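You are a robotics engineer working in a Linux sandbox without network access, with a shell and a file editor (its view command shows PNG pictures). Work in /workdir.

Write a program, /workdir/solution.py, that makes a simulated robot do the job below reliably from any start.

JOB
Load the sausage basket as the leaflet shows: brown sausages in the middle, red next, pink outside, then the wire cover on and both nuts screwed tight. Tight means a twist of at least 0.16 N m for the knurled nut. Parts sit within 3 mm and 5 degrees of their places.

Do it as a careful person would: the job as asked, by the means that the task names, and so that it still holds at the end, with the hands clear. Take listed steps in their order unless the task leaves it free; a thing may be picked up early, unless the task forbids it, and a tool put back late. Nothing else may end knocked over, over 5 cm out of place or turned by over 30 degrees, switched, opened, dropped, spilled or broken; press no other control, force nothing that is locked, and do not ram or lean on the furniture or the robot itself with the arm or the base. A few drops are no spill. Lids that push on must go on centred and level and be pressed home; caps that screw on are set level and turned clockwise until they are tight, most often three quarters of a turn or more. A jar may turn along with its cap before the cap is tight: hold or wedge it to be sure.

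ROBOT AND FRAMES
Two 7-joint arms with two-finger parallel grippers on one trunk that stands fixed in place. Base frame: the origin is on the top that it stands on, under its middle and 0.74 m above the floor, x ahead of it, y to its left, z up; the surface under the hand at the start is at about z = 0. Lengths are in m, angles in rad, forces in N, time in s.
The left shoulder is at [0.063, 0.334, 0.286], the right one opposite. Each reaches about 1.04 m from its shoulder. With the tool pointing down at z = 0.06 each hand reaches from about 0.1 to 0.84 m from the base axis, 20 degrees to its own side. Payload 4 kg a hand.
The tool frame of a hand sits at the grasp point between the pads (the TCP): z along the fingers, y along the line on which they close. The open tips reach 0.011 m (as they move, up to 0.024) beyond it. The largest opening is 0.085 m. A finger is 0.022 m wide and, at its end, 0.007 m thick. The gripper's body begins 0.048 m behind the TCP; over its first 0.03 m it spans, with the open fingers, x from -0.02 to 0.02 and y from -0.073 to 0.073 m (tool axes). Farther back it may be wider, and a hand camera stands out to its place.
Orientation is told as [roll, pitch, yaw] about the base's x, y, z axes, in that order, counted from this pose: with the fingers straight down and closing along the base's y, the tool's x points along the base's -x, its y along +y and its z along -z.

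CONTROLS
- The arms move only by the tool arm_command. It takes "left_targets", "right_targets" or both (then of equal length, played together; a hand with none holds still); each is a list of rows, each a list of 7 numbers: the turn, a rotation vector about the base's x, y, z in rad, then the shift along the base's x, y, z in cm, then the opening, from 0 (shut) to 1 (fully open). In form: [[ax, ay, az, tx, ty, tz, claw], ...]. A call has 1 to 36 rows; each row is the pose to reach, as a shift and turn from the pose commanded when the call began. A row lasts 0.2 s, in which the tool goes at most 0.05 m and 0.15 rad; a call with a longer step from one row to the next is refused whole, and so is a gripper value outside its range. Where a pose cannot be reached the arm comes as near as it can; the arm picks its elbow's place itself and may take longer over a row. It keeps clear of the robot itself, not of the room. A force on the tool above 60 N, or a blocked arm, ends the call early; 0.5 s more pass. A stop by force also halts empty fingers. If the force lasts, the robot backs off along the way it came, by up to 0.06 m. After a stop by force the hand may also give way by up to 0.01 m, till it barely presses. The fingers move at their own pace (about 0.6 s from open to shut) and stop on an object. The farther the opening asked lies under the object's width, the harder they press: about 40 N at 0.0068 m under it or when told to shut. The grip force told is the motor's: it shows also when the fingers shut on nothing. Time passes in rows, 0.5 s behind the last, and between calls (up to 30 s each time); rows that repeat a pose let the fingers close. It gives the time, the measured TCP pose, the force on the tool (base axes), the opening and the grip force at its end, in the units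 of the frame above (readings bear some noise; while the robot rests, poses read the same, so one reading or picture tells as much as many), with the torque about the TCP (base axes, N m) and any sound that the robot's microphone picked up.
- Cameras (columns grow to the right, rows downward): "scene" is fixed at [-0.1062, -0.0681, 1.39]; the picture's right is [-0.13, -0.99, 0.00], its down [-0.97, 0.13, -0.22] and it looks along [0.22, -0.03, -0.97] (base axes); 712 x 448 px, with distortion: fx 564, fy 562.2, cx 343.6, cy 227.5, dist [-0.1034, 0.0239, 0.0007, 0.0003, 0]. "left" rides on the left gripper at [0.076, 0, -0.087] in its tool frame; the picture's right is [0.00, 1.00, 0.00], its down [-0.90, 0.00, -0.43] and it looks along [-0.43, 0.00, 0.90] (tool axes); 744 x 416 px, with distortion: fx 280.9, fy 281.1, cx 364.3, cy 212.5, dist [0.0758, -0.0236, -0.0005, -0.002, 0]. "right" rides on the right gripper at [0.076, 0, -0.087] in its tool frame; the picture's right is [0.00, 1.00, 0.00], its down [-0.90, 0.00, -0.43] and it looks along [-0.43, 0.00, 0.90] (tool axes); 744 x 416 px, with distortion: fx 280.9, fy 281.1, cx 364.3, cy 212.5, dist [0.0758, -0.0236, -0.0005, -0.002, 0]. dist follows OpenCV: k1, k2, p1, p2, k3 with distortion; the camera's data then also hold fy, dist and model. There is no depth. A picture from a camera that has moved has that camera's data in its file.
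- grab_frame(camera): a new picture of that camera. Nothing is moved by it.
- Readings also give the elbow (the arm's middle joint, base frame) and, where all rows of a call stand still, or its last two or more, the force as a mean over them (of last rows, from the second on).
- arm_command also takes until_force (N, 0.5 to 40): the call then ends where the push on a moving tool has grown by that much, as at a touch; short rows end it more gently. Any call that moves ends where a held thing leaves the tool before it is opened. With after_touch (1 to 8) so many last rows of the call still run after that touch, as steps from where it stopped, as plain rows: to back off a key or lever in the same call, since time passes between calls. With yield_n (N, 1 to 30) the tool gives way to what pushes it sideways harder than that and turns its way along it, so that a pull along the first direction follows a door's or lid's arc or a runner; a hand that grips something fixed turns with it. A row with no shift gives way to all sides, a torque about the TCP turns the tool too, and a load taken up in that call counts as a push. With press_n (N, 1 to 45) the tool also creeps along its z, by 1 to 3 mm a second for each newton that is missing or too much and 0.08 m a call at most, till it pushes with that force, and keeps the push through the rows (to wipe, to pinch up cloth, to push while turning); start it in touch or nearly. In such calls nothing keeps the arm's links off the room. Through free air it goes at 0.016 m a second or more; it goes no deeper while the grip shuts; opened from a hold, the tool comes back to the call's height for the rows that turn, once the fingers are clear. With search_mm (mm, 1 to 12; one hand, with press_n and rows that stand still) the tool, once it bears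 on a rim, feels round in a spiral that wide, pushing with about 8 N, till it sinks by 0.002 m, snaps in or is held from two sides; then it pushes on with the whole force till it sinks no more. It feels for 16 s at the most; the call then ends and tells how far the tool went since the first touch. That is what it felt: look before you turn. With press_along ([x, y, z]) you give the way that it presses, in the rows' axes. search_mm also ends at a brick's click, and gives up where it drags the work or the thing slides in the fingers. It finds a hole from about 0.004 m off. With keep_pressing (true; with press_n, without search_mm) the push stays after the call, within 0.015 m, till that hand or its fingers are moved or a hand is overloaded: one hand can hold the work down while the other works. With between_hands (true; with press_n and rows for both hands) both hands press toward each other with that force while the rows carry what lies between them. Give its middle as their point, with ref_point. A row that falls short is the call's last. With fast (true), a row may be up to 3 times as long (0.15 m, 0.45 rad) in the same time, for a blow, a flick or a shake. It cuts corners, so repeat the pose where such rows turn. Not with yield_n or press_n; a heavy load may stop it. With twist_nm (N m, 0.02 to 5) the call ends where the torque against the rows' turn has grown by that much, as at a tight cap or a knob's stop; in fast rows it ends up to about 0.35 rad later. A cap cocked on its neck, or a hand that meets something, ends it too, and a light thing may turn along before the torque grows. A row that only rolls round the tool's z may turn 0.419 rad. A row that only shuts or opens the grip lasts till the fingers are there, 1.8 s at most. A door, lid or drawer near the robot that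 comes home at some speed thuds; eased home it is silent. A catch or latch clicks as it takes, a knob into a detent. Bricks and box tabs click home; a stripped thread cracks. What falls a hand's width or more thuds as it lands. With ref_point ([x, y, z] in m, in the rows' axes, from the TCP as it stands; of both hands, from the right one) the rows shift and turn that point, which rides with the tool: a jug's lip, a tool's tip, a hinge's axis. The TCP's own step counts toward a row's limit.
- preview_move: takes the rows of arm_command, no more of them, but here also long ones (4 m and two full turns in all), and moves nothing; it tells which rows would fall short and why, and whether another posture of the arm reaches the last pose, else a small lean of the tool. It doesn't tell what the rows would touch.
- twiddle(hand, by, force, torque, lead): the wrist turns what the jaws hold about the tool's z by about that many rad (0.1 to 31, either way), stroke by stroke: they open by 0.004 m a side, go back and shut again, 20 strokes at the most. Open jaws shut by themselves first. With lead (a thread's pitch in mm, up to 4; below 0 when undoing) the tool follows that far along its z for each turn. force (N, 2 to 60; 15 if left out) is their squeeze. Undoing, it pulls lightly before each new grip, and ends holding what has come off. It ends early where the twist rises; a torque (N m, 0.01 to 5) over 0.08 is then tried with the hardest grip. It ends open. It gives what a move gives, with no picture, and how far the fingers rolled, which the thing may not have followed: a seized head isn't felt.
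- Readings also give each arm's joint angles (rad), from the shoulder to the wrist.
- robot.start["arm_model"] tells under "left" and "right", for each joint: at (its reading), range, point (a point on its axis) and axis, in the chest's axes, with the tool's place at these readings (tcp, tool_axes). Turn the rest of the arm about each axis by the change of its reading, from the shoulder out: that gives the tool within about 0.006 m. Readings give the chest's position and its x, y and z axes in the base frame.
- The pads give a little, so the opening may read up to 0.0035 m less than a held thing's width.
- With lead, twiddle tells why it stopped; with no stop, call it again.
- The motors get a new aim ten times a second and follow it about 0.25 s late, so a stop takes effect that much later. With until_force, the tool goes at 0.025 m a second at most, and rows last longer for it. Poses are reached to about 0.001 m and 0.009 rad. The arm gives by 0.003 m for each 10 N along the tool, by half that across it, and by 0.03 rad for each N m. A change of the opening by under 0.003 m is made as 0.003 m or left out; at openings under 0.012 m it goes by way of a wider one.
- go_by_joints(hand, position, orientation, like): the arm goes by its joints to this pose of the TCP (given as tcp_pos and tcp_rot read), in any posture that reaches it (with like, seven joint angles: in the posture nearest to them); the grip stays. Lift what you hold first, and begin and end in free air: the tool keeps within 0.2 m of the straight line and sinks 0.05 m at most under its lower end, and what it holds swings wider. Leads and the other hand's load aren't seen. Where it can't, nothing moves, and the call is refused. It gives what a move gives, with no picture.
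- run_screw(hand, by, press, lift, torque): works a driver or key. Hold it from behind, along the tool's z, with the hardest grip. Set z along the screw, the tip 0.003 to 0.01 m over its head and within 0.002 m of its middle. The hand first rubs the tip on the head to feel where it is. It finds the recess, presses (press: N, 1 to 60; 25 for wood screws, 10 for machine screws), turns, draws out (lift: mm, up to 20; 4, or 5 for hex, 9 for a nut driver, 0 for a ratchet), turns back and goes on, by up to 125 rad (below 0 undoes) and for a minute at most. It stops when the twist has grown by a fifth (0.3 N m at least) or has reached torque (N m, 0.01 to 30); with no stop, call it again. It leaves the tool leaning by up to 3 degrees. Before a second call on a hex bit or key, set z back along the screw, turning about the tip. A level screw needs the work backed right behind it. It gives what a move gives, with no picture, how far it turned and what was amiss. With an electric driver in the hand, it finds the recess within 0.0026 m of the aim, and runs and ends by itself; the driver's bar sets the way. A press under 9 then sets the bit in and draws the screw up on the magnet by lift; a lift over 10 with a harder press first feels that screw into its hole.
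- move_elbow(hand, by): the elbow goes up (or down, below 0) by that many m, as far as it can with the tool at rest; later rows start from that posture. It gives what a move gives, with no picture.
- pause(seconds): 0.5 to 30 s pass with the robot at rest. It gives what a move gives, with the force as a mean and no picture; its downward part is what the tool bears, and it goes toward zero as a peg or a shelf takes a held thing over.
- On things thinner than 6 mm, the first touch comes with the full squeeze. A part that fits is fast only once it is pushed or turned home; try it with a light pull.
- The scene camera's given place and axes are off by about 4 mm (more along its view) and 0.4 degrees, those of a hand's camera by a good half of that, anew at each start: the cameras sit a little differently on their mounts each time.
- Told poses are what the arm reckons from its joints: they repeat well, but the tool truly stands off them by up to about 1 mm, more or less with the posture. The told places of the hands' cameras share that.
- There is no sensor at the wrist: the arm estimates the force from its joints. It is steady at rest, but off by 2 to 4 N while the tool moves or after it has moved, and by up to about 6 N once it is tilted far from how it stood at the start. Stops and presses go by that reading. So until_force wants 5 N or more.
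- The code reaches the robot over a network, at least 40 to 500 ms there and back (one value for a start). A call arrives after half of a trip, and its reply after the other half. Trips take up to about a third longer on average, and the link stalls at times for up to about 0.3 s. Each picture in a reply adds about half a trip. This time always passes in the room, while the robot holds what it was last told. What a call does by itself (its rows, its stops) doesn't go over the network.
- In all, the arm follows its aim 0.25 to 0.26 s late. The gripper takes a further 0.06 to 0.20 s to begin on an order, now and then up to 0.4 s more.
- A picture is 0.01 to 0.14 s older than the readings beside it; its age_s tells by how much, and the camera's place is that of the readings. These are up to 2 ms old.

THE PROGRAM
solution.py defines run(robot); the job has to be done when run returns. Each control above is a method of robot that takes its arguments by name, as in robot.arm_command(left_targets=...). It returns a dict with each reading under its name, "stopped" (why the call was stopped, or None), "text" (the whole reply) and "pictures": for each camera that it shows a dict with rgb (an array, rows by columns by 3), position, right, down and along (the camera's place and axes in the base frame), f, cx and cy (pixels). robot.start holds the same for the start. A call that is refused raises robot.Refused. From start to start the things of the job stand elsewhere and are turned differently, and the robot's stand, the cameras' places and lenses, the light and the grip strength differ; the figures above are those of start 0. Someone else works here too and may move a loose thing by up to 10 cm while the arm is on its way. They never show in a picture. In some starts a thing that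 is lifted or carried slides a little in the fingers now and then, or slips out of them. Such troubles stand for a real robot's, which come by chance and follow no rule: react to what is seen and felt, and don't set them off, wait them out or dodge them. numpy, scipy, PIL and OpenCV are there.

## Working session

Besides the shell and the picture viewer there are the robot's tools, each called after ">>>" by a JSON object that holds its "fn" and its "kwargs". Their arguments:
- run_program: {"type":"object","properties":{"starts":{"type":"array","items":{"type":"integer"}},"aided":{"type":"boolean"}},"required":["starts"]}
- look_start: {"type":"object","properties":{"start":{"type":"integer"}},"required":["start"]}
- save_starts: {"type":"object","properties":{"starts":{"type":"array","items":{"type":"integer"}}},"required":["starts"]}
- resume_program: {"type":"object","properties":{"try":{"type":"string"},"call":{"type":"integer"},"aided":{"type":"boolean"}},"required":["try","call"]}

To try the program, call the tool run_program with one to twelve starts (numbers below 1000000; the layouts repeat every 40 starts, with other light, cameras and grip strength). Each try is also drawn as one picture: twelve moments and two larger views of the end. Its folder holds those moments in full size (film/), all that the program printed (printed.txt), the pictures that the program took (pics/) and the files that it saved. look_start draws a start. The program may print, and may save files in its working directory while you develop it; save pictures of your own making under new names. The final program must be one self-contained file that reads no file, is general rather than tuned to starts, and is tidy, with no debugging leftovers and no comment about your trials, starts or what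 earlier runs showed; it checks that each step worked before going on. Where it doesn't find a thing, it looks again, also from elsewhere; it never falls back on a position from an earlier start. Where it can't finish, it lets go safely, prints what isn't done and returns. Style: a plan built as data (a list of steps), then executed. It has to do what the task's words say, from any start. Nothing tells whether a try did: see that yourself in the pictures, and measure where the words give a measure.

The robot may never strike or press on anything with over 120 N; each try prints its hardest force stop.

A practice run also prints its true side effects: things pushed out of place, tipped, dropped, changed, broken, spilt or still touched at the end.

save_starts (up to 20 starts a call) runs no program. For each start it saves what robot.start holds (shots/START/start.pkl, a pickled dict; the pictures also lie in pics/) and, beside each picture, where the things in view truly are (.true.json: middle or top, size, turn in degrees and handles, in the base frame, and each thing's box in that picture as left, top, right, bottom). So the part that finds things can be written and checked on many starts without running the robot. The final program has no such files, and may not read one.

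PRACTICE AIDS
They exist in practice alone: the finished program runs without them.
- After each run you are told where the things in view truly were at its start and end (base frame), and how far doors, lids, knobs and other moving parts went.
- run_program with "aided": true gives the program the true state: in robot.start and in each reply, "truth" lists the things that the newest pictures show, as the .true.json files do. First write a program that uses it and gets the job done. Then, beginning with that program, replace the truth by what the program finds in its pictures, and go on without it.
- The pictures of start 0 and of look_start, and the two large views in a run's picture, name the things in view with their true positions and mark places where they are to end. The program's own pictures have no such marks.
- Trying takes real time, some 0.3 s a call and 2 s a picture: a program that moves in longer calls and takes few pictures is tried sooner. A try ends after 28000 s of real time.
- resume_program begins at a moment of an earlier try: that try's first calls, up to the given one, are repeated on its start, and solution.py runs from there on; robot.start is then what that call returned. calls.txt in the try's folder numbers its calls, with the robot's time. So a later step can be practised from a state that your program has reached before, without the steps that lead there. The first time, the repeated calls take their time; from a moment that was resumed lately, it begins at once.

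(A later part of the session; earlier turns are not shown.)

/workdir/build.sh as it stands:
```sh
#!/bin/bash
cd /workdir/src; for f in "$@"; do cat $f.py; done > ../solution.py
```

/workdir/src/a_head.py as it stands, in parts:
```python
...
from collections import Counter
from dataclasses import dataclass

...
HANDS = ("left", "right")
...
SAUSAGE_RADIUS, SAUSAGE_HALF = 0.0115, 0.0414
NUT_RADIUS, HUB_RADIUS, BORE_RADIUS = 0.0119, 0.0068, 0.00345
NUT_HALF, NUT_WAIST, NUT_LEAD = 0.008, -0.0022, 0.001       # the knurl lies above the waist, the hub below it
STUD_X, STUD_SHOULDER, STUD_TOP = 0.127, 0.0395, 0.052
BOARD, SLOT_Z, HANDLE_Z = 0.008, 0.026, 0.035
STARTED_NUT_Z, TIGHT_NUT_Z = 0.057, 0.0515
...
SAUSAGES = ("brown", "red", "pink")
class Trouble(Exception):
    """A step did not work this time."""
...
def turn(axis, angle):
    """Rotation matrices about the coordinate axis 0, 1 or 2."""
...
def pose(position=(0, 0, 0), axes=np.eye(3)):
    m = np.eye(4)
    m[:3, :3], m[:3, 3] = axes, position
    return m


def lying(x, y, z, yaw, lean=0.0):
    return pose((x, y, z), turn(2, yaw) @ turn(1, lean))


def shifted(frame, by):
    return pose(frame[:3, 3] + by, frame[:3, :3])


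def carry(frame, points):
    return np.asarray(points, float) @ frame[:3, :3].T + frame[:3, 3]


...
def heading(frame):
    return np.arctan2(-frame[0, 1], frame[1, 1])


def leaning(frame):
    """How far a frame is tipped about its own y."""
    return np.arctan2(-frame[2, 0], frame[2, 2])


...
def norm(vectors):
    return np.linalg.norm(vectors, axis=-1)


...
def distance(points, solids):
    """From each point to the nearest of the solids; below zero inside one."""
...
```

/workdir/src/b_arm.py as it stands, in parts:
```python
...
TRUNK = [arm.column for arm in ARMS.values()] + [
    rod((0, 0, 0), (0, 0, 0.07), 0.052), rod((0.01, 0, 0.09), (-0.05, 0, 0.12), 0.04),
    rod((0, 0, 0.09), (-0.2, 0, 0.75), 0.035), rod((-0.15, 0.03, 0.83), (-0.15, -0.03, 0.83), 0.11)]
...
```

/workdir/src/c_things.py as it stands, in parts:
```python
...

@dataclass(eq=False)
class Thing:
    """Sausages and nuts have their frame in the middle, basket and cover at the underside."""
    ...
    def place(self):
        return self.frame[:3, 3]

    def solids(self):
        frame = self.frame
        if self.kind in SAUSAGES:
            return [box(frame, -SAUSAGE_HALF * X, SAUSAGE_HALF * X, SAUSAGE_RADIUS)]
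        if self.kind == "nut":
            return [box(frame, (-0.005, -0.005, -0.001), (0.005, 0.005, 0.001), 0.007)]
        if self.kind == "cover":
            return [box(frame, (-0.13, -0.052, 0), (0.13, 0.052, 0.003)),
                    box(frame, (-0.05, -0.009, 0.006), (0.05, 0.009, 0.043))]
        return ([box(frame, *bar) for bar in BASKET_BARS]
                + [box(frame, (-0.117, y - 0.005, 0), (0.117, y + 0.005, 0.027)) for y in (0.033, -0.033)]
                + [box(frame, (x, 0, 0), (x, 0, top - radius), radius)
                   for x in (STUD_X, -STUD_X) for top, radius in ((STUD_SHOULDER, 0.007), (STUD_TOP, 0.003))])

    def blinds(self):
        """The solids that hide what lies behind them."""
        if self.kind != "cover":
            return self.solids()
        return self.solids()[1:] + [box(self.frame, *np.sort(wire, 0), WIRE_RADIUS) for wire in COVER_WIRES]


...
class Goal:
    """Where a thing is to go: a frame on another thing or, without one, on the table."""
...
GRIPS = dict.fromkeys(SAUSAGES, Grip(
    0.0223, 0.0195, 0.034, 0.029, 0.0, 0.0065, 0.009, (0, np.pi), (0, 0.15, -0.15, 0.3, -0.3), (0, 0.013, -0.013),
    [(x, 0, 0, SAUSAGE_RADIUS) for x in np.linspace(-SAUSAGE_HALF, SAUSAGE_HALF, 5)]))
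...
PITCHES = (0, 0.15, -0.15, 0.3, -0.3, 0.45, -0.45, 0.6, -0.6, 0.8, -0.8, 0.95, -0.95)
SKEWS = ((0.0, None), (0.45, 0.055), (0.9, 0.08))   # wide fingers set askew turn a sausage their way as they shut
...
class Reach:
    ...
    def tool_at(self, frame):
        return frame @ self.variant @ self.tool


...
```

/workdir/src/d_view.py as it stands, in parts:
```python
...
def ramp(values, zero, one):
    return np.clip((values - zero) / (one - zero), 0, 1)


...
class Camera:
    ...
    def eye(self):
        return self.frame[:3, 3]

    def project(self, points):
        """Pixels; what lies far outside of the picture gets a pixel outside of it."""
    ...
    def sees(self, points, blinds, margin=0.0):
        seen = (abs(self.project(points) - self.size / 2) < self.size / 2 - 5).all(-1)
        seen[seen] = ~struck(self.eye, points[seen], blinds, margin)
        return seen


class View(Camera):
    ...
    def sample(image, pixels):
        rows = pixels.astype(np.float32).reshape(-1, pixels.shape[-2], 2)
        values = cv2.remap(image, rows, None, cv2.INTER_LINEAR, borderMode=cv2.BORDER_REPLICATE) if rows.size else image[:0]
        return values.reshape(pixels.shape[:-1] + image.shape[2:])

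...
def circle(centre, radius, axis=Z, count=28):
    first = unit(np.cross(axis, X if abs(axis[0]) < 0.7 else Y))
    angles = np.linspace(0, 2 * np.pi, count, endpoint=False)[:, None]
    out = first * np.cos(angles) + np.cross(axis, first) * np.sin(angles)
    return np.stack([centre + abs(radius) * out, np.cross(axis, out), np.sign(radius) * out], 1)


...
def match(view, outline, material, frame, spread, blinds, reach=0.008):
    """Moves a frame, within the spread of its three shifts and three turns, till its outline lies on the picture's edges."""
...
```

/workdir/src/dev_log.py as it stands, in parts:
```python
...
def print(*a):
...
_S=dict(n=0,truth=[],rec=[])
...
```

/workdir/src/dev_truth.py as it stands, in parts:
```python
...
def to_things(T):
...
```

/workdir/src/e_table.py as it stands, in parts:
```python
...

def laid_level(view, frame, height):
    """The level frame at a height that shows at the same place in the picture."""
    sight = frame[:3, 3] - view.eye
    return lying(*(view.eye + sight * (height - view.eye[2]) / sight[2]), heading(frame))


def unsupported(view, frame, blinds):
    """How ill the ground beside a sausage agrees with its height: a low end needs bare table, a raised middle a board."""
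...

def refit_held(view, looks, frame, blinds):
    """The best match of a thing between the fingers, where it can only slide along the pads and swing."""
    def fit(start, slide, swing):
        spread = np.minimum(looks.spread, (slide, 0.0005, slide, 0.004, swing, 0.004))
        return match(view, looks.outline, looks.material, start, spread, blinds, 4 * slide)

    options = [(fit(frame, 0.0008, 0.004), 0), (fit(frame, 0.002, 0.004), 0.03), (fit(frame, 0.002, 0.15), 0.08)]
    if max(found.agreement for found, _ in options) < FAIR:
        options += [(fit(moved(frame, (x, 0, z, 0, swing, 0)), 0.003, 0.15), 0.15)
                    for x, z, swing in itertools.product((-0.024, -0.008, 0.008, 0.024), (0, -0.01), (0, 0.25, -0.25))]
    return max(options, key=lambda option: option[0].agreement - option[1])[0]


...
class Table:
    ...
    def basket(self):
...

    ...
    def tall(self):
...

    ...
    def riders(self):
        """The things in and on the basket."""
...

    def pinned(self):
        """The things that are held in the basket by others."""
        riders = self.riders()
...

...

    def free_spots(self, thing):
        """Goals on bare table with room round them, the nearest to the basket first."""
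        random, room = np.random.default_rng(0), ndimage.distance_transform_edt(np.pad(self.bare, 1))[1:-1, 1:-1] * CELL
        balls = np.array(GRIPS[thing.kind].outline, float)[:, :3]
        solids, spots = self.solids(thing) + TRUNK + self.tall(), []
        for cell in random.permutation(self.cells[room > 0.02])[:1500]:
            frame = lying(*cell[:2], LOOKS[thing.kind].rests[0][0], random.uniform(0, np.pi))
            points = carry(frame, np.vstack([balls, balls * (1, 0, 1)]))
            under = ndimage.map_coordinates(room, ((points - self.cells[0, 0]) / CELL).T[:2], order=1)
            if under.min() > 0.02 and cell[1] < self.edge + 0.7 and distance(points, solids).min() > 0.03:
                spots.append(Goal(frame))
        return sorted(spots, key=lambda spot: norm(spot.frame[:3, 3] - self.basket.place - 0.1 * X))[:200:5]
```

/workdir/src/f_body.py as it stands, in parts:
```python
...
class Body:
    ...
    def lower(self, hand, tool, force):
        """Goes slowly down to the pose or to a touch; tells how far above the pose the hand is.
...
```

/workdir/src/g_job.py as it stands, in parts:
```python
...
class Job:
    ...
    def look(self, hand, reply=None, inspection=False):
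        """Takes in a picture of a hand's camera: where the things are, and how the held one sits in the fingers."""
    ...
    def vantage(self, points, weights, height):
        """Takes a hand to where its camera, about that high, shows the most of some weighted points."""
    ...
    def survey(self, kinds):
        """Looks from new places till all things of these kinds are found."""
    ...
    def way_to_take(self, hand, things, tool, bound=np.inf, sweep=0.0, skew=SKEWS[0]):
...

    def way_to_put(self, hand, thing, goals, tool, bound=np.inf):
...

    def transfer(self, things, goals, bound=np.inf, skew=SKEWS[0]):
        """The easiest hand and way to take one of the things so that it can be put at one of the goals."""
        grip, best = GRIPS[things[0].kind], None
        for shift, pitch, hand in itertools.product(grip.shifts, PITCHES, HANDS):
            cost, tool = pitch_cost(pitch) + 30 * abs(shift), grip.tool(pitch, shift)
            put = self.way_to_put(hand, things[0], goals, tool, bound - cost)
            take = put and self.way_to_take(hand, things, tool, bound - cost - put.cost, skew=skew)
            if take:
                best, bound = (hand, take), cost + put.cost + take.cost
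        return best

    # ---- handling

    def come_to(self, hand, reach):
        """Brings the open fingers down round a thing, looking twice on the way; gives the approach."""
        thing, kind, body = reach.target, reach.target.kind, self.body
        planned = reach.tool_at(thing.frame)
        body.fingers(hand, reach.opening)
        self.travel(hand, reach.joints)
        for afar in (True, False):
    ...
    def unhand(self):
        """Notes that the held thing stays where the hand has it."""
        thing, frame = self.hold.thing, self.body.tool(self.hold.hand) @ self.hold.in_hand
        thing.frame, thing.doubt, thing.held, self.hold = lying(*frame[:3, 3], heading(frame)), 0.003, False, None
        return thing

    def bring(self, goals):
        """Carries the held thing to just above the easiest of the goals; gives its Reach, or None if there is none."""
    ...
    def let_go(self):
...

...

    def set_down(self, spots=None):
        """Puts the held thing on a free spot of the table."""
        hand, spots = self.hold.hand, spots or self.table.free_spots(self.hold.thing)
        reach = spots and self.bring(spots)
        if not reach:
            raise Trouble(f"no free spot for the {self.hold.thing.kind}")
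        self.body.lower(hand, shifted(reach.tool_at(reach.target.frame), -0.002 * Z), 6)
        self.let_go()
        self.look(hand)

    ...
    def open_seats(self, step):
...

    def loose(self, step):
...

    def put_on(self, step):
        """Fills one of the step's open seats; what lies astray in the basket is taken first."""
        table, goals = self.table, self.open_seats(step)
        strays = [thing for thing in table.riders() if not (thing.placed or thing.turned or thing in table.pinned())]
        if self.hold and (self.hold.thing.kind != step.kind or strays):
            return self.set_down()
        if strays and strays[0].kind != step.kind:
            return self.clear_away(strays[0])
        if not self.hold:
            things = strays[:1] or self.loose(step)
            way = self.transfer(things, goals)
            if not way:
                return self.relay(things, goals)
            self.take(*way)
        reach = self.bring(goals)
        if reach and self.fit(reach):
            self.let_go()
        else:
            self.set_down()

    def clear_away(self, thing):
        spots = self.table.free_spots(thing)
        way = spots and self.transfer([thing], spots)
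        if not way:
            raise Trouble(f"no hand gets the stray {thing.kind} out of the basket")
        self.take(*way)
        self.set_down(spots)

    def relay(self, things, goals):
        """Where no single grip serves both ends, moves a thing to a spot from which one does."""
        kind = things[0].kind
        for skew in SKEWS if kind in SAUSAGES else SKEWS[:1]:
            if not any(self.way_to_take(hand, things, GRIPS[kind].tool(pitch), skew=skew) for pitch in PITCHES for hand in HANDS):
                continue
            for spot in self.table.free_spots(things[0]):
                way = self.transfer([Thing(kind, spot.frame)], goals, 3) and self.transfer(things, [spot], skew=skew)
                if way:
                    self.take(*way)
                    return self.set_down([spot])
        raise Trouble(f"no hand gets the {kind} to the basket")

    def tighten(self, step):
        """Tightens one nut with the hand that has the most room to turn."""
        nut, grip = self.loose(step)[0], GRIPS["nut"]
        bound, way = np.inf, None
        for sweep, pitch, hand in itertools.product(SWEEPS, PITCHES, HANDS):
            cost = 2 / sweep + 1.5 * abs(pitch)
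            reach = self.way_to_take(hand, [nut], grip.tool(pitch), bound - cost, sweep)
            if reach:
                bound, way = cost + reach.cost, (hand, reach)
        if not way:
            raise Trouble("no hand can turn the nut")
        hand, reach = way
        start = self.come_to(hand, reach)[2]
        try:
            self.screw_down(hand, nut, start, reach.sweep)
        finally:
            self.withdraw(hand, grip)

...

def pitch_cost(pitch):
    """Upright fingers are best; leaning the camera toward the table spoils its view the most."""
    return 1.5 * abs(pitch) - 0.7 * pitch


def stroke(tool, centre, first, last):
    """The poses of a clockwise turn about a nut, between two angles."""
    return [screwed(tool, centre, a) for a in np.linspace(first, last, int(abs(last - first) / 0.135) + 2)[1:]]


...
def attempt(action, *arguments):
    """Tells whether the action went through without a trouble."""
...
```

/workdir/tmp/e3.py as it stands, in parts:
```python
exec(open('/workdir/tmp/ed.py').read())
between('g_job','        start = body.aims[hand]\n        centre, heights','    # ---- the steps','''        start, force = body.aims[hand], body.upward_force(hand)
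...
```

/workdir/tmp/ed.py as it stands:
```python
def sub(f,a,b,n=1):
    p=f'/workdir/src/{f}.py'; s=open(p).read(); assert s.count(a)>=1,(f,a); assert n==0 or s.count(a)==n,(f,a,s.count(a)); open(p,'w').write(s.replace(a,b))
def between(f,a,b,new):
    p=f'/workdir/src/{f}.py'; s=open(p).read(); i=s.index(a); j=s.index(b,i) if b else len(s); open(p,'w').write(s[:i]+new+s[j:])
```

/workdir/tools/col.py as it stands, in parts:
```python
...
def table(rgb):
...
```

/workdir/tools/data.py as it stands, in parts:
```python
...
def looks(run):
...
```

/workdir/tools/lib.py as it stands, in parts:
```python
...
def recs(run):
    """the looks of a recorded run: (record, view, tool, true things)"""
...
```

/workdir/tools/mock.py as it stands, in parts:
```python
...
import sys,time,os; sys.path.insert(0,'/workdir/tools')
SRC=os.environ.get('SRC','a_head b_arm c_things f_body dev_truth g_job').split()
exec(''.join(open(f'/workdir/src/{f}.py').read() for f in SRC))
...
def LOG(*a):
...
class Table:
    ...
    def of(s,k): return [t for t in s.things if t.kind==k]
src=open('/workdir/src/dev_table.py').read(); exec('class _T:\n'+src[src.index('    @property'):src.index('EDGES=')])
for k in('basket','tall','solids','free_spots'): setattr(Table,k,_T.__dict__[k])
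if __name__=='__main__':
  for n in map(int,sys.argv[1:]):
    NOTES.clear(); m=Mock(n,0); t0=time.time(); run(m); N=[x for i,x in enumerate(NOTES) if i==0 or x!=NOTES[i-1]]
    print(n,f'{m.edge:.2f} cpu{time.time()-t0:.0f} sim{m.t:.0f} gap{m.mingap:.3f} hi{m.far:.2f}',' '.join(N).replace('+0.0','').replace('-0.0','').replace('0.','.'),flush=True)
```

```bash
cd /workdir; export OMP_NUM_THREADS=1; python - <<'E'
exec(open('/workdir/tmp/ed.py').read())
between('e_table','@dataclass\nclass Looks:','def refit_held','''def unsupported(view, spots, on_board, blinds):
    """How ill the ground at some spots agrees with being a board, or else the bare table."""
    spots = spots * (1, 1, 0) + BOARD / 2 * Z
    blue = view.sample(view.materials["table"], view.project(spots))
    return view.sees(spots, blinds).all() * (blue.min() if on_board else 1 - blue.max())


def odd_sausage(view, frame, blinds):
    """A sausage's low end needs bare table, a raised middle a board."""
    low = SAUSAGE_HALF * X * (1 if frame[2, 0] < 0 else -1)
    raised = carry(frame, low)[2] > SAUSAGE_RADIUS + BOARD / 2
    return 0.1 * unsupported(view, carry(frame, np.outer((0.017, -0.017), Y) + (0 if raised else low)), raised, blinds)


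def odd_nut(view, frame, blinds):
    """A nut's top is plain; upside down it shows the hub's ring."""
    odd = 0.1 * unsupported(view, carry(frame, np.outer((0.017, -0.017), Y)), frame[2, 3] > NUT_HALF + 0.8 * BOARD, blinds)
    face = carry(frame, circle(NUT_HALF * Z if frame[2, 2] > 0 else NUT_WAIST * Z, 1.0)[:, None, 2] * np.linspace(0.0055, 0.009, 8)[:, None]
                 + (NUT_HALF if frame[2, 2] > 0 else NUT_WAIST) * Z)
    face = face[view.sees(face, blinds).all(1)]
    if abs(frame[2, 2]) > 0.9 and len(face) > 10 and norm(frame[:3, 3] - view.eye) < 0.28:
        ring = ramp(np.median(np.ptp(view.sample(view.tones, view.project(face))[..., 2], axis=1)), 0.08, 0.2)
        odd += 0.25 * (ring if frame[2, 2] > 0 else 1 - ring)
    return odd + 0.04 * (frame[2, 2] < 0.9)


@dataclass
class Looks:
    """How one kind of thing shows in pictures."""
    outline: object
    material: str
    spread: tuple       # how far it is looked for: three shifts and three turns
    planes: tuple       # the heights at which a new one is sought; all but the first only at the basket
    turns: int          # at how many headings
    sides: tuple        # how far inside and outside of its outline the material is compared
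    share: float        # how much of a new one must be in sight
    proof: float        # and how well that must agree
    count: int = 1
    rests: tuple = ((0, 0),)    # how it can lie on the table or a board: (height, lean)
    seats: tuple = ()           # and how in the basket
    oddness: object = None      # what else in a picture speaks against a way to lie


NUT_LIES = ((NUT_HALF, 0), (NUT_RADIUS, np.pi / 2), (NUT_HALF, np.pi), (0.0104, 0.85))
SAUSAGE_LIES = ((SAUSAGE_RADIUS, 0), (SAUSAGE_RADIUS + BOARD, 0), (0.0173, 0.14), (0.0173, -0.14))
LOOKS = {kind: Looks(sausage_outline, kind, (0.01, 0.01, 0.006, 1e-4, 0.1, 0.15), (0.016, 0.04), 24, (0.005, 0.005),
                     0.8, 0.66, 2, SAUSAGE_LIES, ((SLOT_Z, 0),), odd_sausage) for kind in SAUSAGES}
LOOKS["nut"] = Looks(nut_outline, "brass", (0.01, 0.01, 0.005, 0.1, 0.1, 0.3), (0.01, 0.052, 0.03), 1, (0.003, 0.004),
                     0.7, 0.7, 2, tuple((z + under, lean) for under in (0, BOARD) for z, lean in NUT_LIES),
                     ((STARTED_NUT_Z, 0), (TIGHT_NUT_Z, 0)), odd_nut)
LOOKS["cover"] = Looks(cover_outline, "pale", (0.008, 0.008, 0.008, 0.05, 0.05, 0.05), (0.0, STUD_SHOULDER, 0.02), 90,
                       (0.001, 0.005), 0.6, 0.66, seats=((STUD_SHOULDER, 0),))
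LOOKS["basket"] = Looks(basket_outline, "dark", (0.01, 0.01, 0.001, 0.005, 0.005, 0.05), (0.0,), 60, (0.003, 0.009), 0.5, 0.57)
LEAFLET = Looks(leaflet_outline, "pale", (0.02, 0.02, 0.002, 0.003, 0.003, 0.05), (0.0,), 90, (0.01, 0.01), 0.4, 0.45)
CELL, FINE = 0.01, 0.0025
POOR, FAIR, GOOD = 0.33, 0.42, 0.85     # agreements at which a known thing is given up, kept, and beyond question


def laid(view, frame, height, yaw=0.0, lean=0.0):
    """The frame at a height that shows at the same place in the picture."""
    sight = frame[:3, 3] - view.eye
    return lying(*(view.eye + sight * (height - view.eye[2]) / sight[2]), heading(frame) + yaw, lean)


def refit(view, looks, frame, blinds, doubt=None, in_basket=False):
    """The best match near a frame. One picture tells depth poorly, so lying still or at rest goes before other poses."""
    def fit(start, spread, reach):
        tip = turn(1, leaning(start))
        found = match(view, lambda eye: looks.outline(eye @ tip) @ tip.T, looks.material, start @ pose(axes=tip.T),
                      np.minimum(looks.spread, spread), blinds, reach)
        return replace(found, frame=found.frame @ pose(axes=tip))

    def merit(found):
        odd = looks.oddness(view, found.frame, blinds) if looks.oddness and not in_basket else 0
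        return found.agreement - odd - 0.2 * abs(found.frame[2, 0]) * (looks.material != "brass")

    free = fit(frame, 1, looks.spread[0])
    if not free.share:
        return free
    slack = 0.0005 + 0.003 * norm(frame[:3, 3] - view.eye)
    options = [(merit(free) - (0.07 if in_basket else 0.15), free)]
    if doubt:
        doubt = max(doubt, 0.001) + slack / 2
        still = fit(frame, (doubt, doubt, slack / 2, 0.005, 0.005, doubt / 0.15), 0.004)
        options.append((merit(still), replace(still, doubt=free.doubt)))
    for height, lean in looks.seats if in_basket else looks.rests:
        fallen = abs(np.sin(lean)) > 0.5
        if abs(height - free.frame[2, 3]) > 0.015 or fallen and max(option[0] for option in options) > GOOD:
            continue
        for yaw in np.arange(8 if fallen else 1) * np.pi / 4:
            spread = (1, 1, slack, 0.005, 0.005 + 0.04 * (0 < abs(lean) < 0.5), 1)
            rest = fit(laid(view, free.frame, height, yaw, lean), spread, 0.006 if fallen else 0.003)
            options.append((merit(rest) - 0.01 - 2 * abs(height - frame[2, 3]), rest))
    return max(options, key=lambda option: option[0])[1]


''')
sub('e_table','laid_level(','laid(')
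sub('a_head','from dataclasses import dataclass','from dataclasses import dataclass, replace')
between('e_table','    def free_spots(self, thing):',None,'''    def free_spots(self, thing, lie):
        """Goals on bare table with room round them, the nearest to the basket first."""
        random, room = np.random.default_rng(0), ndimage.distance_transform_edt(np.pad(self.bare, 1))[1:-1, 1:-1] * CELL
        balls = np.array(GRIPS[thing.kind].outline, float)[:, :3]
        solids, spots = self.solids(thing) + TRUNK + self.tall(), []
        for cell in random.permutation(self.cells[room > 0.02])[:1500]:
            frame = lying(*cell[:2], lie[0], random.uniform(0, 2 * np.pi), lie[1])
            points = carry(frame, np.vstack([balls, balls * (1, 0, 1)]))
            under = ndimage.map_coordinates(room, ((points - self.cells[0, 0]) / CELL).T[:2], order=1)
            if under.min() > 0.02 and cell[1] < self.edge + 0.7 and distance(points, solids).min() > 0.03:
                spots.append(Goal(frame))
        return sorted(spots, key=lambda spot: norm(spot.frame[:3, 3] - self.basket.place - 0.1 * X))[:200:5]
''')
E
cat > tmp/nutring.py <<'E'
exec(open('/workdir/tools/lib.py').read())
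import glob
L=LOOKS['nut']
for run in sys.argv[1:]:
  for r in recs(run):
    v=None; things=to_things(r['truth'])[0]
    for t in things:
        if t.kind=='nut' and t.place[2]<0.025:
            v=v or r['view'](); d=norm(t.place-v.eye); bl=r['bl']+[s for u in things if u is not t for s in u.blinds()]
            if d<0.6 and v.sees(t.place[None],bl)[0] and (d<0.3 or t.tilt>10 or r['i']%4==0):
                t0=time.time(); m=refit(v,L,lying(*(t.place+(.002,-.001,0))[:2],.01,0),bl); t0=time.time()-t0
                if m.share<0.7: continue
                f=m.frame; face=carry(f,circle(0*Z,1.0)[:,None,2]*np.linspace(.0055,.009,8)[:,None]+(NUT_HALF if f[2,2]>0 else NUT_WAIST)*Z); ring=np.median(np.ptp(v.sample(v.tones,v.project(face))[...,2],axis=1))
                print(run[-2:],r['i'],f'd{d:.2f} tilt{t.tilt:.0f} -> {np.degrees(leaning(f)):.0f} a{m.agreement:.2f} s{m.share:.2f} ring{ring:.2f}',(f[:3,3]-t.place)*1000,f'{t0:.2f}s','WRONG' if abs(abs(np.degrees(leaning(f)))-t.tilt)>20 else '')
E
python tmp/nutring.py 028_start36 > tmp/r1.txt & python tmp/nutring.py 028_start29 028_start2 028_start8 028_start13 027_start4 > tmp/r2.txt; wait; cat tmp/r1.txt; awk '{print}' tmp/r2.txt | awk '{split($7,a,"a"); if (a[2]<0.8 || /WRONG/ || $3 ~ /d0\.[12]/) print}'; wc -l tmp/r2.txt
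```

```text
36 3 d0.26 tilt0 -> 0 a0.88 s1.00 ring0.01 [ 1.49 -2.74  0.01] 0.07s 
36 12 d0.40 tilt0 -> 0 a0.92 s1.00 ring0.02 [-0.61  1.08  0.04] 0.06s 
36 23 d0.26 tilt0 -> -0 a0.82 s1.00 ring0.01 [ 0.49 -1.08 -0.05] 0.49s 
36 27 d0.23 tilt0 -> 0 a0.90 s0.82 ring0.01 [ 0.99 -0.58 -0.05] 0.06s 
36 36 d0.46 tilt0 -> -0 a0.93 s1.00 ring0.02 [-1.58  0.82 -0.03] 0.06s 
36 44 d0.46 tilt0 -> -0 a0.94 s1.00 ring0.04 [ 5.84 -3.9  -0.04] 0.07s 
36 47 d0.22 tilt0 -> -0 a0.95 s1.00 ring0.01 [ 1.54 -0.88 -0.07] 0.06s 
36 48 d0.16 tilt0 -> -0 a0.83 s1.00 ring0.02 [ 1.16 -0.63  0.07] 0.50s 
36 52 d0.23 tilt0 -> 0 a0.96 s1.00 ring0.02 [-0.16  0.71 -0.07] 0.06s 
36 53 d0.16 tilt0 -> 0 a0.90 s1.00 ring0.06 [-0.59  0.89 -0.04] 0.07s 
36 54 d0.41 tilt180 -> 0 a0.85 s1.00 ring0.16 [ 1.19  2.11 -0.1 ] 0.49s WRONG
36 56 d0.23 tilt180 -> -180 a0.84 s1.00 ring0.33 [0.26 0.22 0.11] 0.51s 
36 57 d0.16 tilt180 -> 180 a0.68 s1.00 ring0.38 [-0.07  0.01  0.05] 0.53s 
36 67 d0.23 tilt180 -> -180 a0.81 s1.00 ring0.27 [-0.93  0.44  0.13] 0.51s 
36 68 d0.36 tilt180 -> 0 a0.84 s1.00 ring0.51 [-3.68  1.59  0.01] 0.50s WRONG
36 69 d0.23 tilt180 -> -180 a0.81 s1.00 ring0.32 [-0.62  0.18  0.04] 0.51s 
36 70 d0.16 tilt180 -> -180 a0.87 s1.00 ring0.43 [-0.81  0.33  7.77] 0.51s 
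36 71 d0.41 tilt180 -> 0 a0.84 s1.00 ring0.14 [ 0.02 -0.78 -0.11] 0.50s WRONG
36 72 d0.34 tilt180 -> -0 a0.85 s1.00 ring0.21 [-2.86  4.97  7.91] 0.50s WRONG
36 73 d0.23 tilt180 -> -180 a0.82 s1.00 ring0.35 [-0.48 -0.67  0.06] 0.51s 
36 74 d0.16 tilt180 -> -180 a0.79 s1.00 ring0.50 [-0.18 -0.21  0.22] 0.50s 
36 75 d0.41 tilt180 -> -0 a0.82 s1.00 ring0.19 [ 0.36  0.54 -0.11] 0.49s WRONG
36 76 d0.35 tilt180 -> 0 a0.82 s1.00 ring0.26 [-0.94  2.4  -0.05] 0.49s WRONG
36 77 d0.23 tilt180 -> -180 a0.76 s1.00 ring0.30 [-0.02 -0.79  0.06] 0.51s 
36 78 d0.16 tilt180 -> 180 a0.76 s1.00 ring0.48 [-0.24 -0.53  0.1 ] 0.49s 
36 79 d0.41 tilt180 -> -0 a0.88 s1.00 ring0.16 [-0.98  0.7  -0.05] 0.06s WRONG
36 80 d0.38 tilt180 -> -0 a0.83 s1.00 ring0.29 [-3.2   3.19  0.05] 0.50s WRONG
36 81 d0.24 tilt180 -> -180 a0.82 s1.00 ring0.34 [-0.16  0.2   0.09] 0.57s 
36 82 d0.17 tilt180 -> 180 a0.73 s1.00 ring0.37 [ 0.6  -0.01 -0.06] 0.53s 
36 92 d0.35 tilt0 -> 0 a0.87 s1.00 ring0.02 [-1.04  0.76 -0.02] 0.06s 
36 93 d0.23 tilt0 -> -0 a0.90 s1.00 ring0.02 [ 0.29  0.19 -0.12] 0.06s 
36 94 d0.16 tilt0 -> -0 a0.97 s1.00 ring0.03 [-0.11  0.31 -0.05] 0.06s 
29 9 d0.26 tilt0 -> -0 a0.87 s0.70 ring0.01 [-0.6  -0.44  0.11] 0.06s 
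29 14 d0.25 tilt0 -> -0 a0.89 s1.00 ring0.01 [ 0.46 -1.14  0.1 ] 0.07s 
t2 5 d0.28 tilt0 -> 0 a0.91 s1.00 ring0.02 [ 2.6   0.77 -0.11] 0.07s 
t2 7 d0.27 tilt0 -> 0 a0.91 s1.00 ring0.01 [ 1.78 -1.97 -0.09] 0.07s 
t2 11 d0.28 tilt0 -> -0 a0.90 s1.00 ring0.01 [-0.1  -0.55 -0.01] 0.07s 
t2 12 d0.22 tilt0 -> -0 a0.88 s1.00 ring0.01 [-0.38 -1.37 -0.04] 0.07s 
t2 13 d0.28 tilt0 -> -0 a0.89 s1.00 ring0.01 [-0.12 -0.14 -0.  ] 0.07s 
t2 14 d0.22 tilt0 -> 0 a0.88 s0.99 ring0.01 [-0.12 -0.69  0.07] 0.07s 
t2 14 d0.26 tilt0 -> -0 a0.95 s0.72 ring0.02 [-0.47 -0.1  -0.01] 0.07s 
t2 18 d0.29 tilt0 -> -0 a0.87 s1.00 ring0.04 [-2.43  0.02  0.11] 0.06s 
t2 19 d0.26 tilt0 -> 0 a0.88 s0.94 ring0.03 [-0.39  0.05 -0.06] 0.07s 
t2 19 d0.24 tilt0 -> -0 a0.89 s0.96 ring0.05 [-1.83 -0.21  0.08] 0.07s 
t2 21 d0.23 tilt0 -> -0 a0.81 s1.00 ring0.01 [ 0.71 -0.33 -0.15] 0.51s 
t2 22 d0.16 tilt0 -> -0 a0.82 s1.00 ring0.02 [ 0.36  0.12 -0.22] 0.52s 
t2 23 d0.27 tilt0 -> -0 a0.87 s1.00 ring0.01 [-0.26 -0.65  0.  ] 0.06s 
t2 24 d0.21 tilt0 -> -0 a0.86 s1.00 ring0.01 [ 0.3 -0.2 -0. ] 0.54s 
t2 26 d0.26 tilt0 -> 0 a0.90 s1.00 ring0.01 [-0.8  -1.32  0.01] 0.07s 
t2 28 d0.27 tilt0 -> -0 a0.87 s1.00 ring0.04 [-2.03 -0.02  0.09] 0.06s 
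t2 29 d0.22 tilt0 -> -0 a0.89 s1.00 ring0.04 [-1.85  0.04  0.09] 0.07s 
t2 33 d0.24 tilt0 -> -0 a0.81 s1.00 ring0.02 [ 0.64 -0.23  0.02] 0.50s 
t2 34 d0.18 tilt0 -> 0 a0.88 s1.00 ring0.04 [-0.5   0.07  0.15] 0.07s 
t2 50 d0.23 tilt0 -> -0 a0.88 s1.00 ring0.02 [-1.45 -1.52 -0.09] 0.06s 
t2 51 d0.16 tilt0 -> 0 a0.84 s1.00 ring0.02 [-1.14 -0.71  0.06] 0.51s 
t2 55 d0.22 tilt0 -> -0 a0.85 s1.00 ring0.02 [ 0.34 -0.7  -0.18] 0.48s 
t2 56 d0.16 tilt0 -> 0 a0.87 s1.00 ring0.03 [-0.05 -0.4  -0.03] 0.06s 
t8 5 d0.27 tilt0 -> 0 a0.87 s1.00 ring0.02 [ 0.15  0.23 -0.04] 0.06s 
t8 6 d0.21 tilt0 -> 0 a0.87 s1.00 ring0.03 [ 0.33  0.38 -0.08] 0.07s 
t8 17 d0.27 tilt0 -> -0 a0.90 s1.00 ring0.03 [-0.37  0.49 -0.07] 0.07s 
t8 26 d0.27 tilt0 -> 0 a0.91 s1.00 ring0.02 [0.62 0.39 0.03] 0.06s 
t8 27 d0.20 tilt0 -> 0 a0.86 s1.00 ring0.02 [0.91 0.12 0.04] 0.48s 
t8 36 d0.29 tilt0 -> -0 a0.94 s1.00 ring0.04 [1.59 1.57 0.09] 0.06s 
t8 37 d0.23 tilt0 -> -0 a0.93 s1.00 ring0.03 [1.  1.6 0.1] 0.07s 
t8 46 d0.22 tilt0 -> -0 a0.89 s1.00 ring0.03 [ 1.42 -0.57 -0.19] 0.06s 
t8 47 d0.16 tilt0 -> 0 a0.84 s1.00 ring0.03 [ 0.88 -0.02  0.03] 0.49s 
t8 51 d0.23 tilt0 -> -0 a0.91 s1.00 ring0.02 [ 1.26 -0.2  -0.12] 0.06s 
t8 52 d0.16 tilt0 -> 0 a0.96 s1.00 ring0.03 [ 0.67  0.11 -0.  ] 0.06s 
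13 3 d0.29 tilt0 -> -0 a0.88 s1.00 ring0.01 [-0.78  0.88 -0.16] 0.07s 
13 4 d0.25 tilt0 -> -0 a0.90 s1.00 ring0.01 [-1.42  0.76  0.07] 0.07s 
13 8 d0.28 tilt0 -> -0 a0.90 s1.00 ring0.01 [-0.45  0.71 -0.11] 0.07s 
13 9 d0.23 tilt0 -> 0 a0.90 s1.00 ring0.01 [-0.49  0.59 -0.02] 0.07s 
13 24 d0.23 tilt0 -> -0 a0.90 s1.00 ring0.00 [ 0.23  0.79 -0.14] 0.06s 
13 25 d0.17 tilt0 -> 0 a0.87 s0.95 ring0.01 [-0.34  0.15 -0.14] 0.06s 
13 39 d0.22 tilt0 -> -0 a0.88 s1.00 ring0.02 [-0.6   0.64 -0.12] 0.06s 
13 40 d0.16 tilt0 -> -0 a0.80 s1.00 ring0.03 [-0.95  1.01  0.09] 0.50s 
13 44 d0.23 tilt0 -> 0 a0.93 s1.00 ring0.01 [ 0.24 -0.26 -0.1 ] 0.06s 
13 45 d0.16 tilt0 -> -0 a0.96 s1.00 ring0.02 [-0.05  0.23 -0.06] 0.06s 
t4 8 d0.24 tilt0 -> 0 a0.85 s0.88 ring0.01 [ 1.85 -0.16 -0.04] 0.75s 
t4 29 d0.25 tilt0 -> 0 a0.84 s0.88 ring0.02 [ 0.98 -0.47 -0.01] 0.56s 
t4 33 d0.21 tilt0 -> -0 a0.87 s1.00 ring0.01 [ 2.06  0.72 -0.17] 0.10s 
t4 34 d0.21 tilt0 -> -0 a0.86 s1.00 ring0.01 [ 2.11  0.57 -0.18] 0.75s 
t4 48 d0.27 tilt0 -> 0 a0.87 s1.00 ring0.03 [ 0.38  0.68 -0.12] 0.10s 
t4 52 d0.23 tilt0 -> 0 a0.96 s1.00 ring0.02 [-0.07 -0.67 -0.1 ] 0.09s 
t4 53 d0.16 tilt0 -> 0 a0.85 s1.00 ring0.04 [-0.18 -0.56 -0.14] 0.61s 
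t4 57 d0.23 tilt0 -> -0 a0.89 s1.00 ring0.03 [ 0.26 -0.4  -0.04] 0.09s 
t4 58 d0.16 tilt0 -> -0 a0.89 s1.00 ring0.03 [ 0.21 -0.38 -0.15] 0.09s 
95 tmp/r2.txt
```

```bash
cd /workdir; export OMP_NUM_THREADS=1; python - <<'E'
exec(open('/workdir/tmp/ed.py').read())
between('e_table','def unsupported(','@dataclass\nclass Looks:','''def unsupported(view, spots, on_board, blinds):
    """How ill the ground at some spots agrees with being a board, or else the bare table."""
    spots = spots * (1, 1, 0) + BOARD / 2 * Z
    blue = view.sample(view.materials["table"], view.project(spots))[view.sees(spots, blinds)]
    return np.mean(blue if on_board else 1 - blue) if len(blue) > 1 else 0


def odd_sausage(view, frame, blinds):
    """A sausage's low end needs bare table, a raised middle a board."""
    low = SAUSAGE_HALF * X * (1 if frame[2, 0] < 0 else -1)
    raised = carry(frame, low)[2] > SAUSAGE_RADIUS + BOARD / 2
    return 0.1 * unsupported(view, carry(frame, np.outer((0.017, -0.017), Y) + (0 if raised else low)), raised, blinds)


def odd_nut(view, frame, blinds):
    """A nut's top is plain; upside down it shows the hub's ring."""
    place, upright = frame[:3, 3], frame[2, 2] > 0.9
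    odd = 0.2 * unsupported(view, circle(place, 0.021, count=8)[:, 0], place[2] > NUT_HALF + 0.8 * BOARD, blinds)
    face = [circle((NUT_HALF if upright else NUT_WAIST) * Z, radius)[:, 0] for radius in np.linspace(0.0055, 0.009, 8)]
    face = carry(frame, np.stack(face, 1))
    face = face[view.sees(face, blinds).all(1)]
    if abs(frame[2, 2]) > 0.9 and len(face) > 10 and norm(place - view.eye) < 0.45:
        ring = ramp(np.median(np.ptp(view.sample(view.tones, view.project(face))[..., 2], axis=1)), 0.07, 0.17)
        odd += 0.25 * (ring if upright else 1 - ring)
    return odd + 0.04 * (not upright)


''')
# job
between('g_job','    def transfer(','    # ---- handling','''    def transfer(self, things, goals, bound=np.inf, skew=SKEWS[0]):
        """The easiest hand and way to take one of the things so that it can be put at one of the goals."""
        grip, best = GRIPS[things[0].kind], None
        lean = leaning(things[0].frame) if things[0].fallen else 0
        pitches = dict.fromkeys(pitch + side * lean for pitch in PITCHES for side in (1, -1))
        for shift, pitch, hand in itertools.product(grip.shifts, pitches, HANDS):
            cost, tool = 30 * abs(shift), grip.tool(pitch, shift)
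            put = self.way_to_put(hand, things[0], goals, tool, bound - cost)
            take = put and self.way_to_take(hand, things, tool, bound - cost - put.cost, skew=skew)
            if take:
                best, bound = (hand, take), cost + put.cost + take.cost
        return best

''')
sub('c_things','''    def solids(self):
        frame = self.frame
''','''    @property
    def fallen(self):
        return self.frame[2, 2] < 0.85

    def solids(self):
        frame = self.frame
''')
sub('g_job','''        thing.frame, thing.doubt, thing.held, self.hold = lying(*frame[:3, 3], heading(frame)), 0.003, False, None
''','''        thing.frame = lying(*frame[:3, 3], heading(frame), np.round(leaning(frame) / (np.pi / 2)) * np.pi / 2)
        thing.doubt, thing.held, self.hold = 0.003, False, None
''')
between('g_job','    def set_down(','    def fit(','''    def spots_for(self, thing):
        """Free spots for each way in which a thing may be laid down, the most upright first."""
        lies = NUT_LIES[:3] if thing.kind == "nut" else LOOKS[thing.kind].rests[:1]
        return filter(None, (self.table.free_spots(thing, lie) for lie in lies))

    def set_down(self, spots=None):
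        """Puts the held thing on a free spot of the table."""
        hand, thing = self.hold.hand, self.hold.thing
        reach = next(filter(None, map(self.bring, [spots] if spots else self.spots_for(thing))), None)
        if not reach:
            raise Trouble(f"no free spot for the {thing.kind}")
        self.body.lower(hand, shifted(reach.tool_at(reach.target.frame), -0.002 * Z), 6)
        self.let_go()
        self.look(hand)

''')
between('g_job','    def put_on(','    def relay(','''    def put_on(self, step):
        """Fills one of the step's open seats; what lies astray in the basket is taken first."""
        table, goals = self.table, self.open_seats(step)
        strays = [thing for thing in table.riders() if not (thing.placed or thing.turned or thing in table.pinned())]
        if self.hold and (self.hold.thing.kind != step.kind or strays):
            return self.set_down()
        if not self.hold:
            things = strays[:1] or self.loose(step)
            fallen = [thing for thing in things if thing.fallen]
            if fallen or things[0].kind != step.kind:
                return self.lay_aside((fallen or things)[0])
            way = self.transfer(things, goals)
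            if not way:
                return self.relay(things, goals)
            self.take(*way)
        reach = self.bring(goals)
        if reach and self.fit(reach):
            self.let_go()
        else:
            self.set_down()

    def lay_aside(self, thing):
        """Moves a thing to a free spot, and turns it toward upright as far as one grip allows."""
        for spots in self.spots_for(thing):
            way = self.transfer([thing], spots)
            if way:
                self.take(*way)
                return self.set_down(spots)
        raise Trouble(f"no hand gets at the {thing.kind}")

''')
sub('g_job','for spot in self.table.free_spots(things[0]):','for spot in next(self.spots_for(things[0]), ()):')
sub('g_job','cost = 2 / sweep + 1.5 * abs(pitch)','cost = 2 / sweep + 0.75 * abs(pitch)')
between('g_job','def pitch_cost(','def stroke(','')
E
cat > src/exp7.py <<'E'

def _run(robot):
    job=Job(robot); attempt(job.survey,LOOKS); T=job.table; body=job.body
    def report(tag):
        LOG('==',tag,'known',[(t.place*1000,round(np.degrees(leaning(t.frame)))) for t in T.of('nut')],'true',[(t.place*1000,t.tilt) for t in to_things(_S['truth'])[0] if t.kind=='nut'])
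    def far(n):
        for h in (0.3,0.38):
            job.look(job.vantage(n.place[None]+np.zeros((2,3)),np.ones(2),h)); report('far')
    def lay(n,lie):
        spots=T.free_spots(n,lie); way=job.transfer([n],spots)
        if not way: raise Trouble('no way')
        job.take(*way); report('taken'); job.set_down(spots); report(f'laid {lie}'); far(n)
    for i in (1,2,1,0,3,0):
        try:
            job.survey(['nut'])
            n=min(T.of('nut'),key=lambda t:norm(t.place-_S.get('last',T.basket.place)))
            lay(n,NUT_LIES[i]); _S['last']=n.place
        except Trouble as e:
            print(e); attempt(job.recover)
    attempt(job.finish)
E
./build.sh a_head b_arm c_things d_view e_table f_body g_job dev_truth dev_log exp7 && python -c "import solution"; python tmp/nutring.py 028_start36 | awk '/WRONG/ || !/0\.[0-9]+ *\]/'; sed -n 1,60p tools/mock.py
```

```text
36 71 d0.41 tilt180 -> 0 a0.84 s1.00 ring0.14 [ 0.02 -0.78 -0.11] 0.58s WRONG
"""kinematics-only stand-in for the robot, to exercise the planner"""
import sys,time,os; sys.path.insert(0,'/workdir/tools')
SRC=os.environ.get('SRC','a_head b_arm c_things f_body dev_truth g_job').split()
exec(''.join(open(f'/workdir/src/{f}.py').read() for f in SRC))
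import pickle,json
from plan import things as T0
from fence import edge as true_edge
np.set_printoptions(precision=3,suppress=True,linewidth=200)
NOTES=[]
def LOG(*a):
    if a[0]=='TROUBLE': NOTES.append('['+str(a[-1])+']')
    if a[0]=='relay': NOTES.append('relay')
    if a[0]=='tighten': NOTES.append(f'T{a[1][0]}{a[2]}/{-a[3]:.2f}')
    if a[0]=='take': NOTES.append(f'{a[2][0]}{a[1][0]}{-a[6]:+.1f}/{a[5]:.1f}')
    if a[0]=='END' and a[1]: NOTES.append(f'FAIL{a[1]}')
def DEBUG(*a): pass
class Mock:
    class Refused(Exception): pass
    def __init__(s,n,seed):
        st=pickle.load(open(f'/workdir/shots/{n%40}/start.pkl','rb')); s.q={h:np.array(st[h+'_joint angles']) for h in HANDS}; s.o=dict.fromkeys(HANDS,0.085)
        s.things,leaf=to_things(T0(n%40)); s.edge=true_edge(n%40); leaf=[l for l in leaf if l[1,3]<s.edge+0.8]
        B=[t for t in s.things if t.kind=='basket'][0]; s.leaf=leaf[0] if leaf else flat(0.52,B.place[1],0,0)
        s.boards=[t for t in T0(n%40) if t['name']=='meat board']
        rnd=np.random.default_rng(n); s.held=None; s.t=0; s.calls=0; s.mingap=1; s.far=0
        for k,c in dict(brown=2,red=2,pink=2,nut=2).items():
            while len([t for t in s.things if t.kind==k])<c: s.things.append(Thing(k,flat(rnd.uniform(0.1,0.3),s.edge+0.06,0.008 if k=='nut' else 0.0115,0)))
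        if n>=40:
            for t in rnd.permutation(s.things)[:4]:
                for _ in range(30):
                    f=shifted(t.frame,[*rnd.uniform(-0.07,0.07,2),0]); g=Thing(t.kind,f); P=np.vstack([carry(pose(c,a),[[0,0,0],h,-h,h*[1,-1,1],h*[-1,1,1]]) for c,a,h,r in g.solids()])
                    S=[x for u in s.things if u is not t for x in u.solids()]+TRUNK+tall_things(s.edge,s.leaf)
                    if distance(P,S).min()>0.028 and P[:,0].min()>-0.05 and P[:,1].max()<s.edge+0.7 and P[:,1].min()>s.edge+0.02: t.frame=f; break
        s.start=s.rep()
    def rep(s,stop=None):
        r=dict(stopped=stop,time=s.t); s.calls+=1
        for h in HANDS:
            T=ARMS[h].tool(s.q[h]); r.update({h+'_joint angles':list(s.q[h]),h+'_tcp_pos':T[:3,3],h+'_tcp_rot':Rotation.from_matrix(T[:3,:3]@DOWN).as_euler('xyz'),h+'_opening':s.o[h],h+'_grip_force':0,h+'_ft_force':0})
            r[h+'_mean force']=[0,0,-8 if getattr(s,'pulled',0) else 0]
            if s.held and s.held[0]==h: s.held[1].frame=T@s.held[2]; s.far=max(s.far,T[2,3])
        return r
    def go_by_joints(s,hand,position,orientation,like):
        s.t+=1.9+2.45*abs(np.array(like)-s.q[hand]).max(); s.q[hand]=np.array(like); return s.rep()
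    def pause(s,seconds): return s.rep()
    def grab_frame(s,camera): return {}
    def arm_command(s,**k):
        h=[h for h in HANDS if h+'_targets' in k][0]; A=ARMS[h]; T=A.tool(s.q[h]); rows=k[h+'_targets']; assert len(rows)<=36,len(rows); last=np.zeros(6)
        for r in rows:
            r=np.array(r); assert norm(r[3:6]-last[3:6])<=5 and norm((Rotation.from_rotvec(r[:3])*Rotation.from_rotvec(last[:3]).inv()).as_rotvec())<=0.15; last=r
            if s.held and s.held[1].kind=='nut' and abs(rows[-1][5]-0.25)<0.01: r[5]=0
            G=pose(T[:3,3]+r[3:6]/100,Rotation.from_rotvec(r[:3]).as_matrix()@T[:3,:3]); q=s.q[h].copy()
            def err(q):
                F=A.tool(q); return np.r_[G[:3,3]-F[:3,3],0.3*Rotation.from_matrix(G[:3,:3]@F[:3,:3].T).as_rotvec()]
            for it in range(6):
                e=err(q)
                if norm(e)<5e-5: break
                p,R=A.forward(q+1e-4*np.eye(7))[3:]; F=A.tool(q); J=np.hstack([p-F[:3,3],0.3*Rotation.from_matrix(R@F[:3,:3].T).as_rotvec()]).T/1e-4
                q=np.clip(q+J.T@np.linalg.solve(J@J.T+1e-5*np.eye(6),e),A.LOW,A.HIGH)
            s.q[h]=q; s.t+=0.2; o=r[6]*0.085
            if s.held and s.held[0]==h and o>GRIPS[s.held[1].kind].width: s.held=None
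            if not s.held and o<0.021:
```

>>> {"fn": "run_program", "kwargs": {"starts": [0,13], "aided": true}}

```text
start 0: the program ran to its end; ended at 318 s after 93 calls; force stops 0; side effects: none; picture: runs/029_start0/film.png
truly, at the start (base frame, m): sausage basket middle [0.245, -0.111, 0.026], turned -94.0 degrees; pork sausage middle [0.338, 0.205, 0.016], turned 81.0 degrees; chorizo sausage middle [0.125, 0.166, 0.019], turned 85.0 degrees; beef sausage middle [0.229, 0.14, 0.02], turned 11.0 degrees; beef sausage middle [0.305, -0.39, 0.02], turned 1.0 degrees; chorizo sausage middle [0.245, -0.386, 0.02], turned -4.0 degrees; pork sausage middle [0.169, -0.361, 0.02], turned 177.0 degrees; wire cover middle [0.416, -0.137, 0.022], turned -82.0 degrees; knurled nut middle [0.391, 0.118, 0.008], turned 122.0 degrees; knurled nut middle [0.418, -0.34, 0.008], turned -72.0 degrees; leaflet middle [0.607, -0.143, 0.133], turned -93.0 degrees; meat board middle [0.245, -0.386, 0.004], turned -94.0 degrees
truly, at the end (base frame, m): sausage basket middle [0.245, -0.111, 0.026], turned -94.0 degrees; pork sausage middle [0.338, 0.205, 0.016], turned 81.0 degrees; chorizo sausage middle [0.125, 0.166, 0.019], turned 85.0 degrees; beef sausage middle [0.229, 0.14, 0.02], turned 11.0 degrees; beef sausage middle [0.305, -0.39, 0.02], turned 1.0 degrees; chorizo sausage middle [0.245, -0.386, 0.02], turned -4.0 degrees; pork sausage middle [0.169, -0.361, 0.02], turned 177.0 degrees; wire cover middle [0.415, -0.051, 0.022], turned -81.0 degrees; knurled nut middle [0.481, 0.076, 0.008], turned -130.0 degrees; knurled nut middle [0.418, -0.34, 0.008], turned -72.0 degrees
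[66s] set_down nut
[101s] no way
[133s] the nut is not where it was
[172s] the nut is not where it was
[198s] set_down nut
[281s] set_down nut
[318s] looks 21 cpu 147

start 13: the program ran to its end; ended at 339 s after 128 calls; force stops 0; side effects: none; picture: runs/029_start13/film.png
truly, at the start (base frame, m): sausage basket middle [0.223, -0.462, 0.026], turned -82.0 degrees; pork sausage middle [0.412, -0.218, 0.012], turned -168.0 degrees; chorizo sausage middle [0.204, -0.169, 0.02], turned 38.0 degrees; beef sausage middle [0.28, -0.215, 0.02], turned 0.0 degrees; beef sausage middle [0.268, -0.735, 0.02], turned -5.0 degrees; chorizo sausage middle [0.208, -0.725, 0.02], turned -10.0 degrees; pork sausage middle [0.131, -0.683, 0.02], turned 145.0 degrees; wire cover middle [0.397, -0.535, 0.022], turned -90.0 degrees; knurled nut middle [0.457, -0.216, 0.008], turned 69.0 degrees; knurled nut middle [0.424, -0.737, 0.008], turned 34.0 degrees; meat board middle [0.208, -0.725, 0.004], turned -100.0 degrees; courgette slice middle [0.406, -0.072, 0.022], turned -130.0 degrees; corn wheel middle [0.406, 0.003, 0.023], turned -170.0 degrees; corn wheel middle [0.33, -0.072, 0.023], turned 110.0 degrees; onion slice middle [0.33, 0.003, 0.02], turned 70.0 degrees; onion slice middle [0.406, 0.078, 0.02], turned 150.0 degrees
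truly, at the end (base frame, m): sausage basket middle [0.223, -0.462, 0.026], turned -82.0 degrees; pork sausage middle [0.412, -0.218, 0.012], turned -168.0 degrees; chorizo sausage middle [0.204, -0.169, 0.02], turned 38.0 degrees; beef sausage middle [0.28, -0.215, 0.02], turned 0.0 degrees; beef sausage middle [0.267, -0.736, 0.02], turned -5.0 degrees; chorizo sausage middle [0.208, -0.726, 0.02], turned -10.0 degrees; pork sausage middle [0.131, -0.684, 0.02], turned 145.0 degrees; wire cover middle [0.397, -0.535, 0.022], turned -90.0 degrees; knurled nut middle [0.457, -0.216, 0.008], turned 69.0 degrees; knurled nut middle [0.48, -0.301, 0.008], turned 7.0 degrees
[67s] set_down nut
[135s] the nut is not where it was
[167s] the nut is not where it was
[203s] set_down nut
[256s] set_down nut
[304s] set_down nut
[339s] looks 28 cpu 106
```

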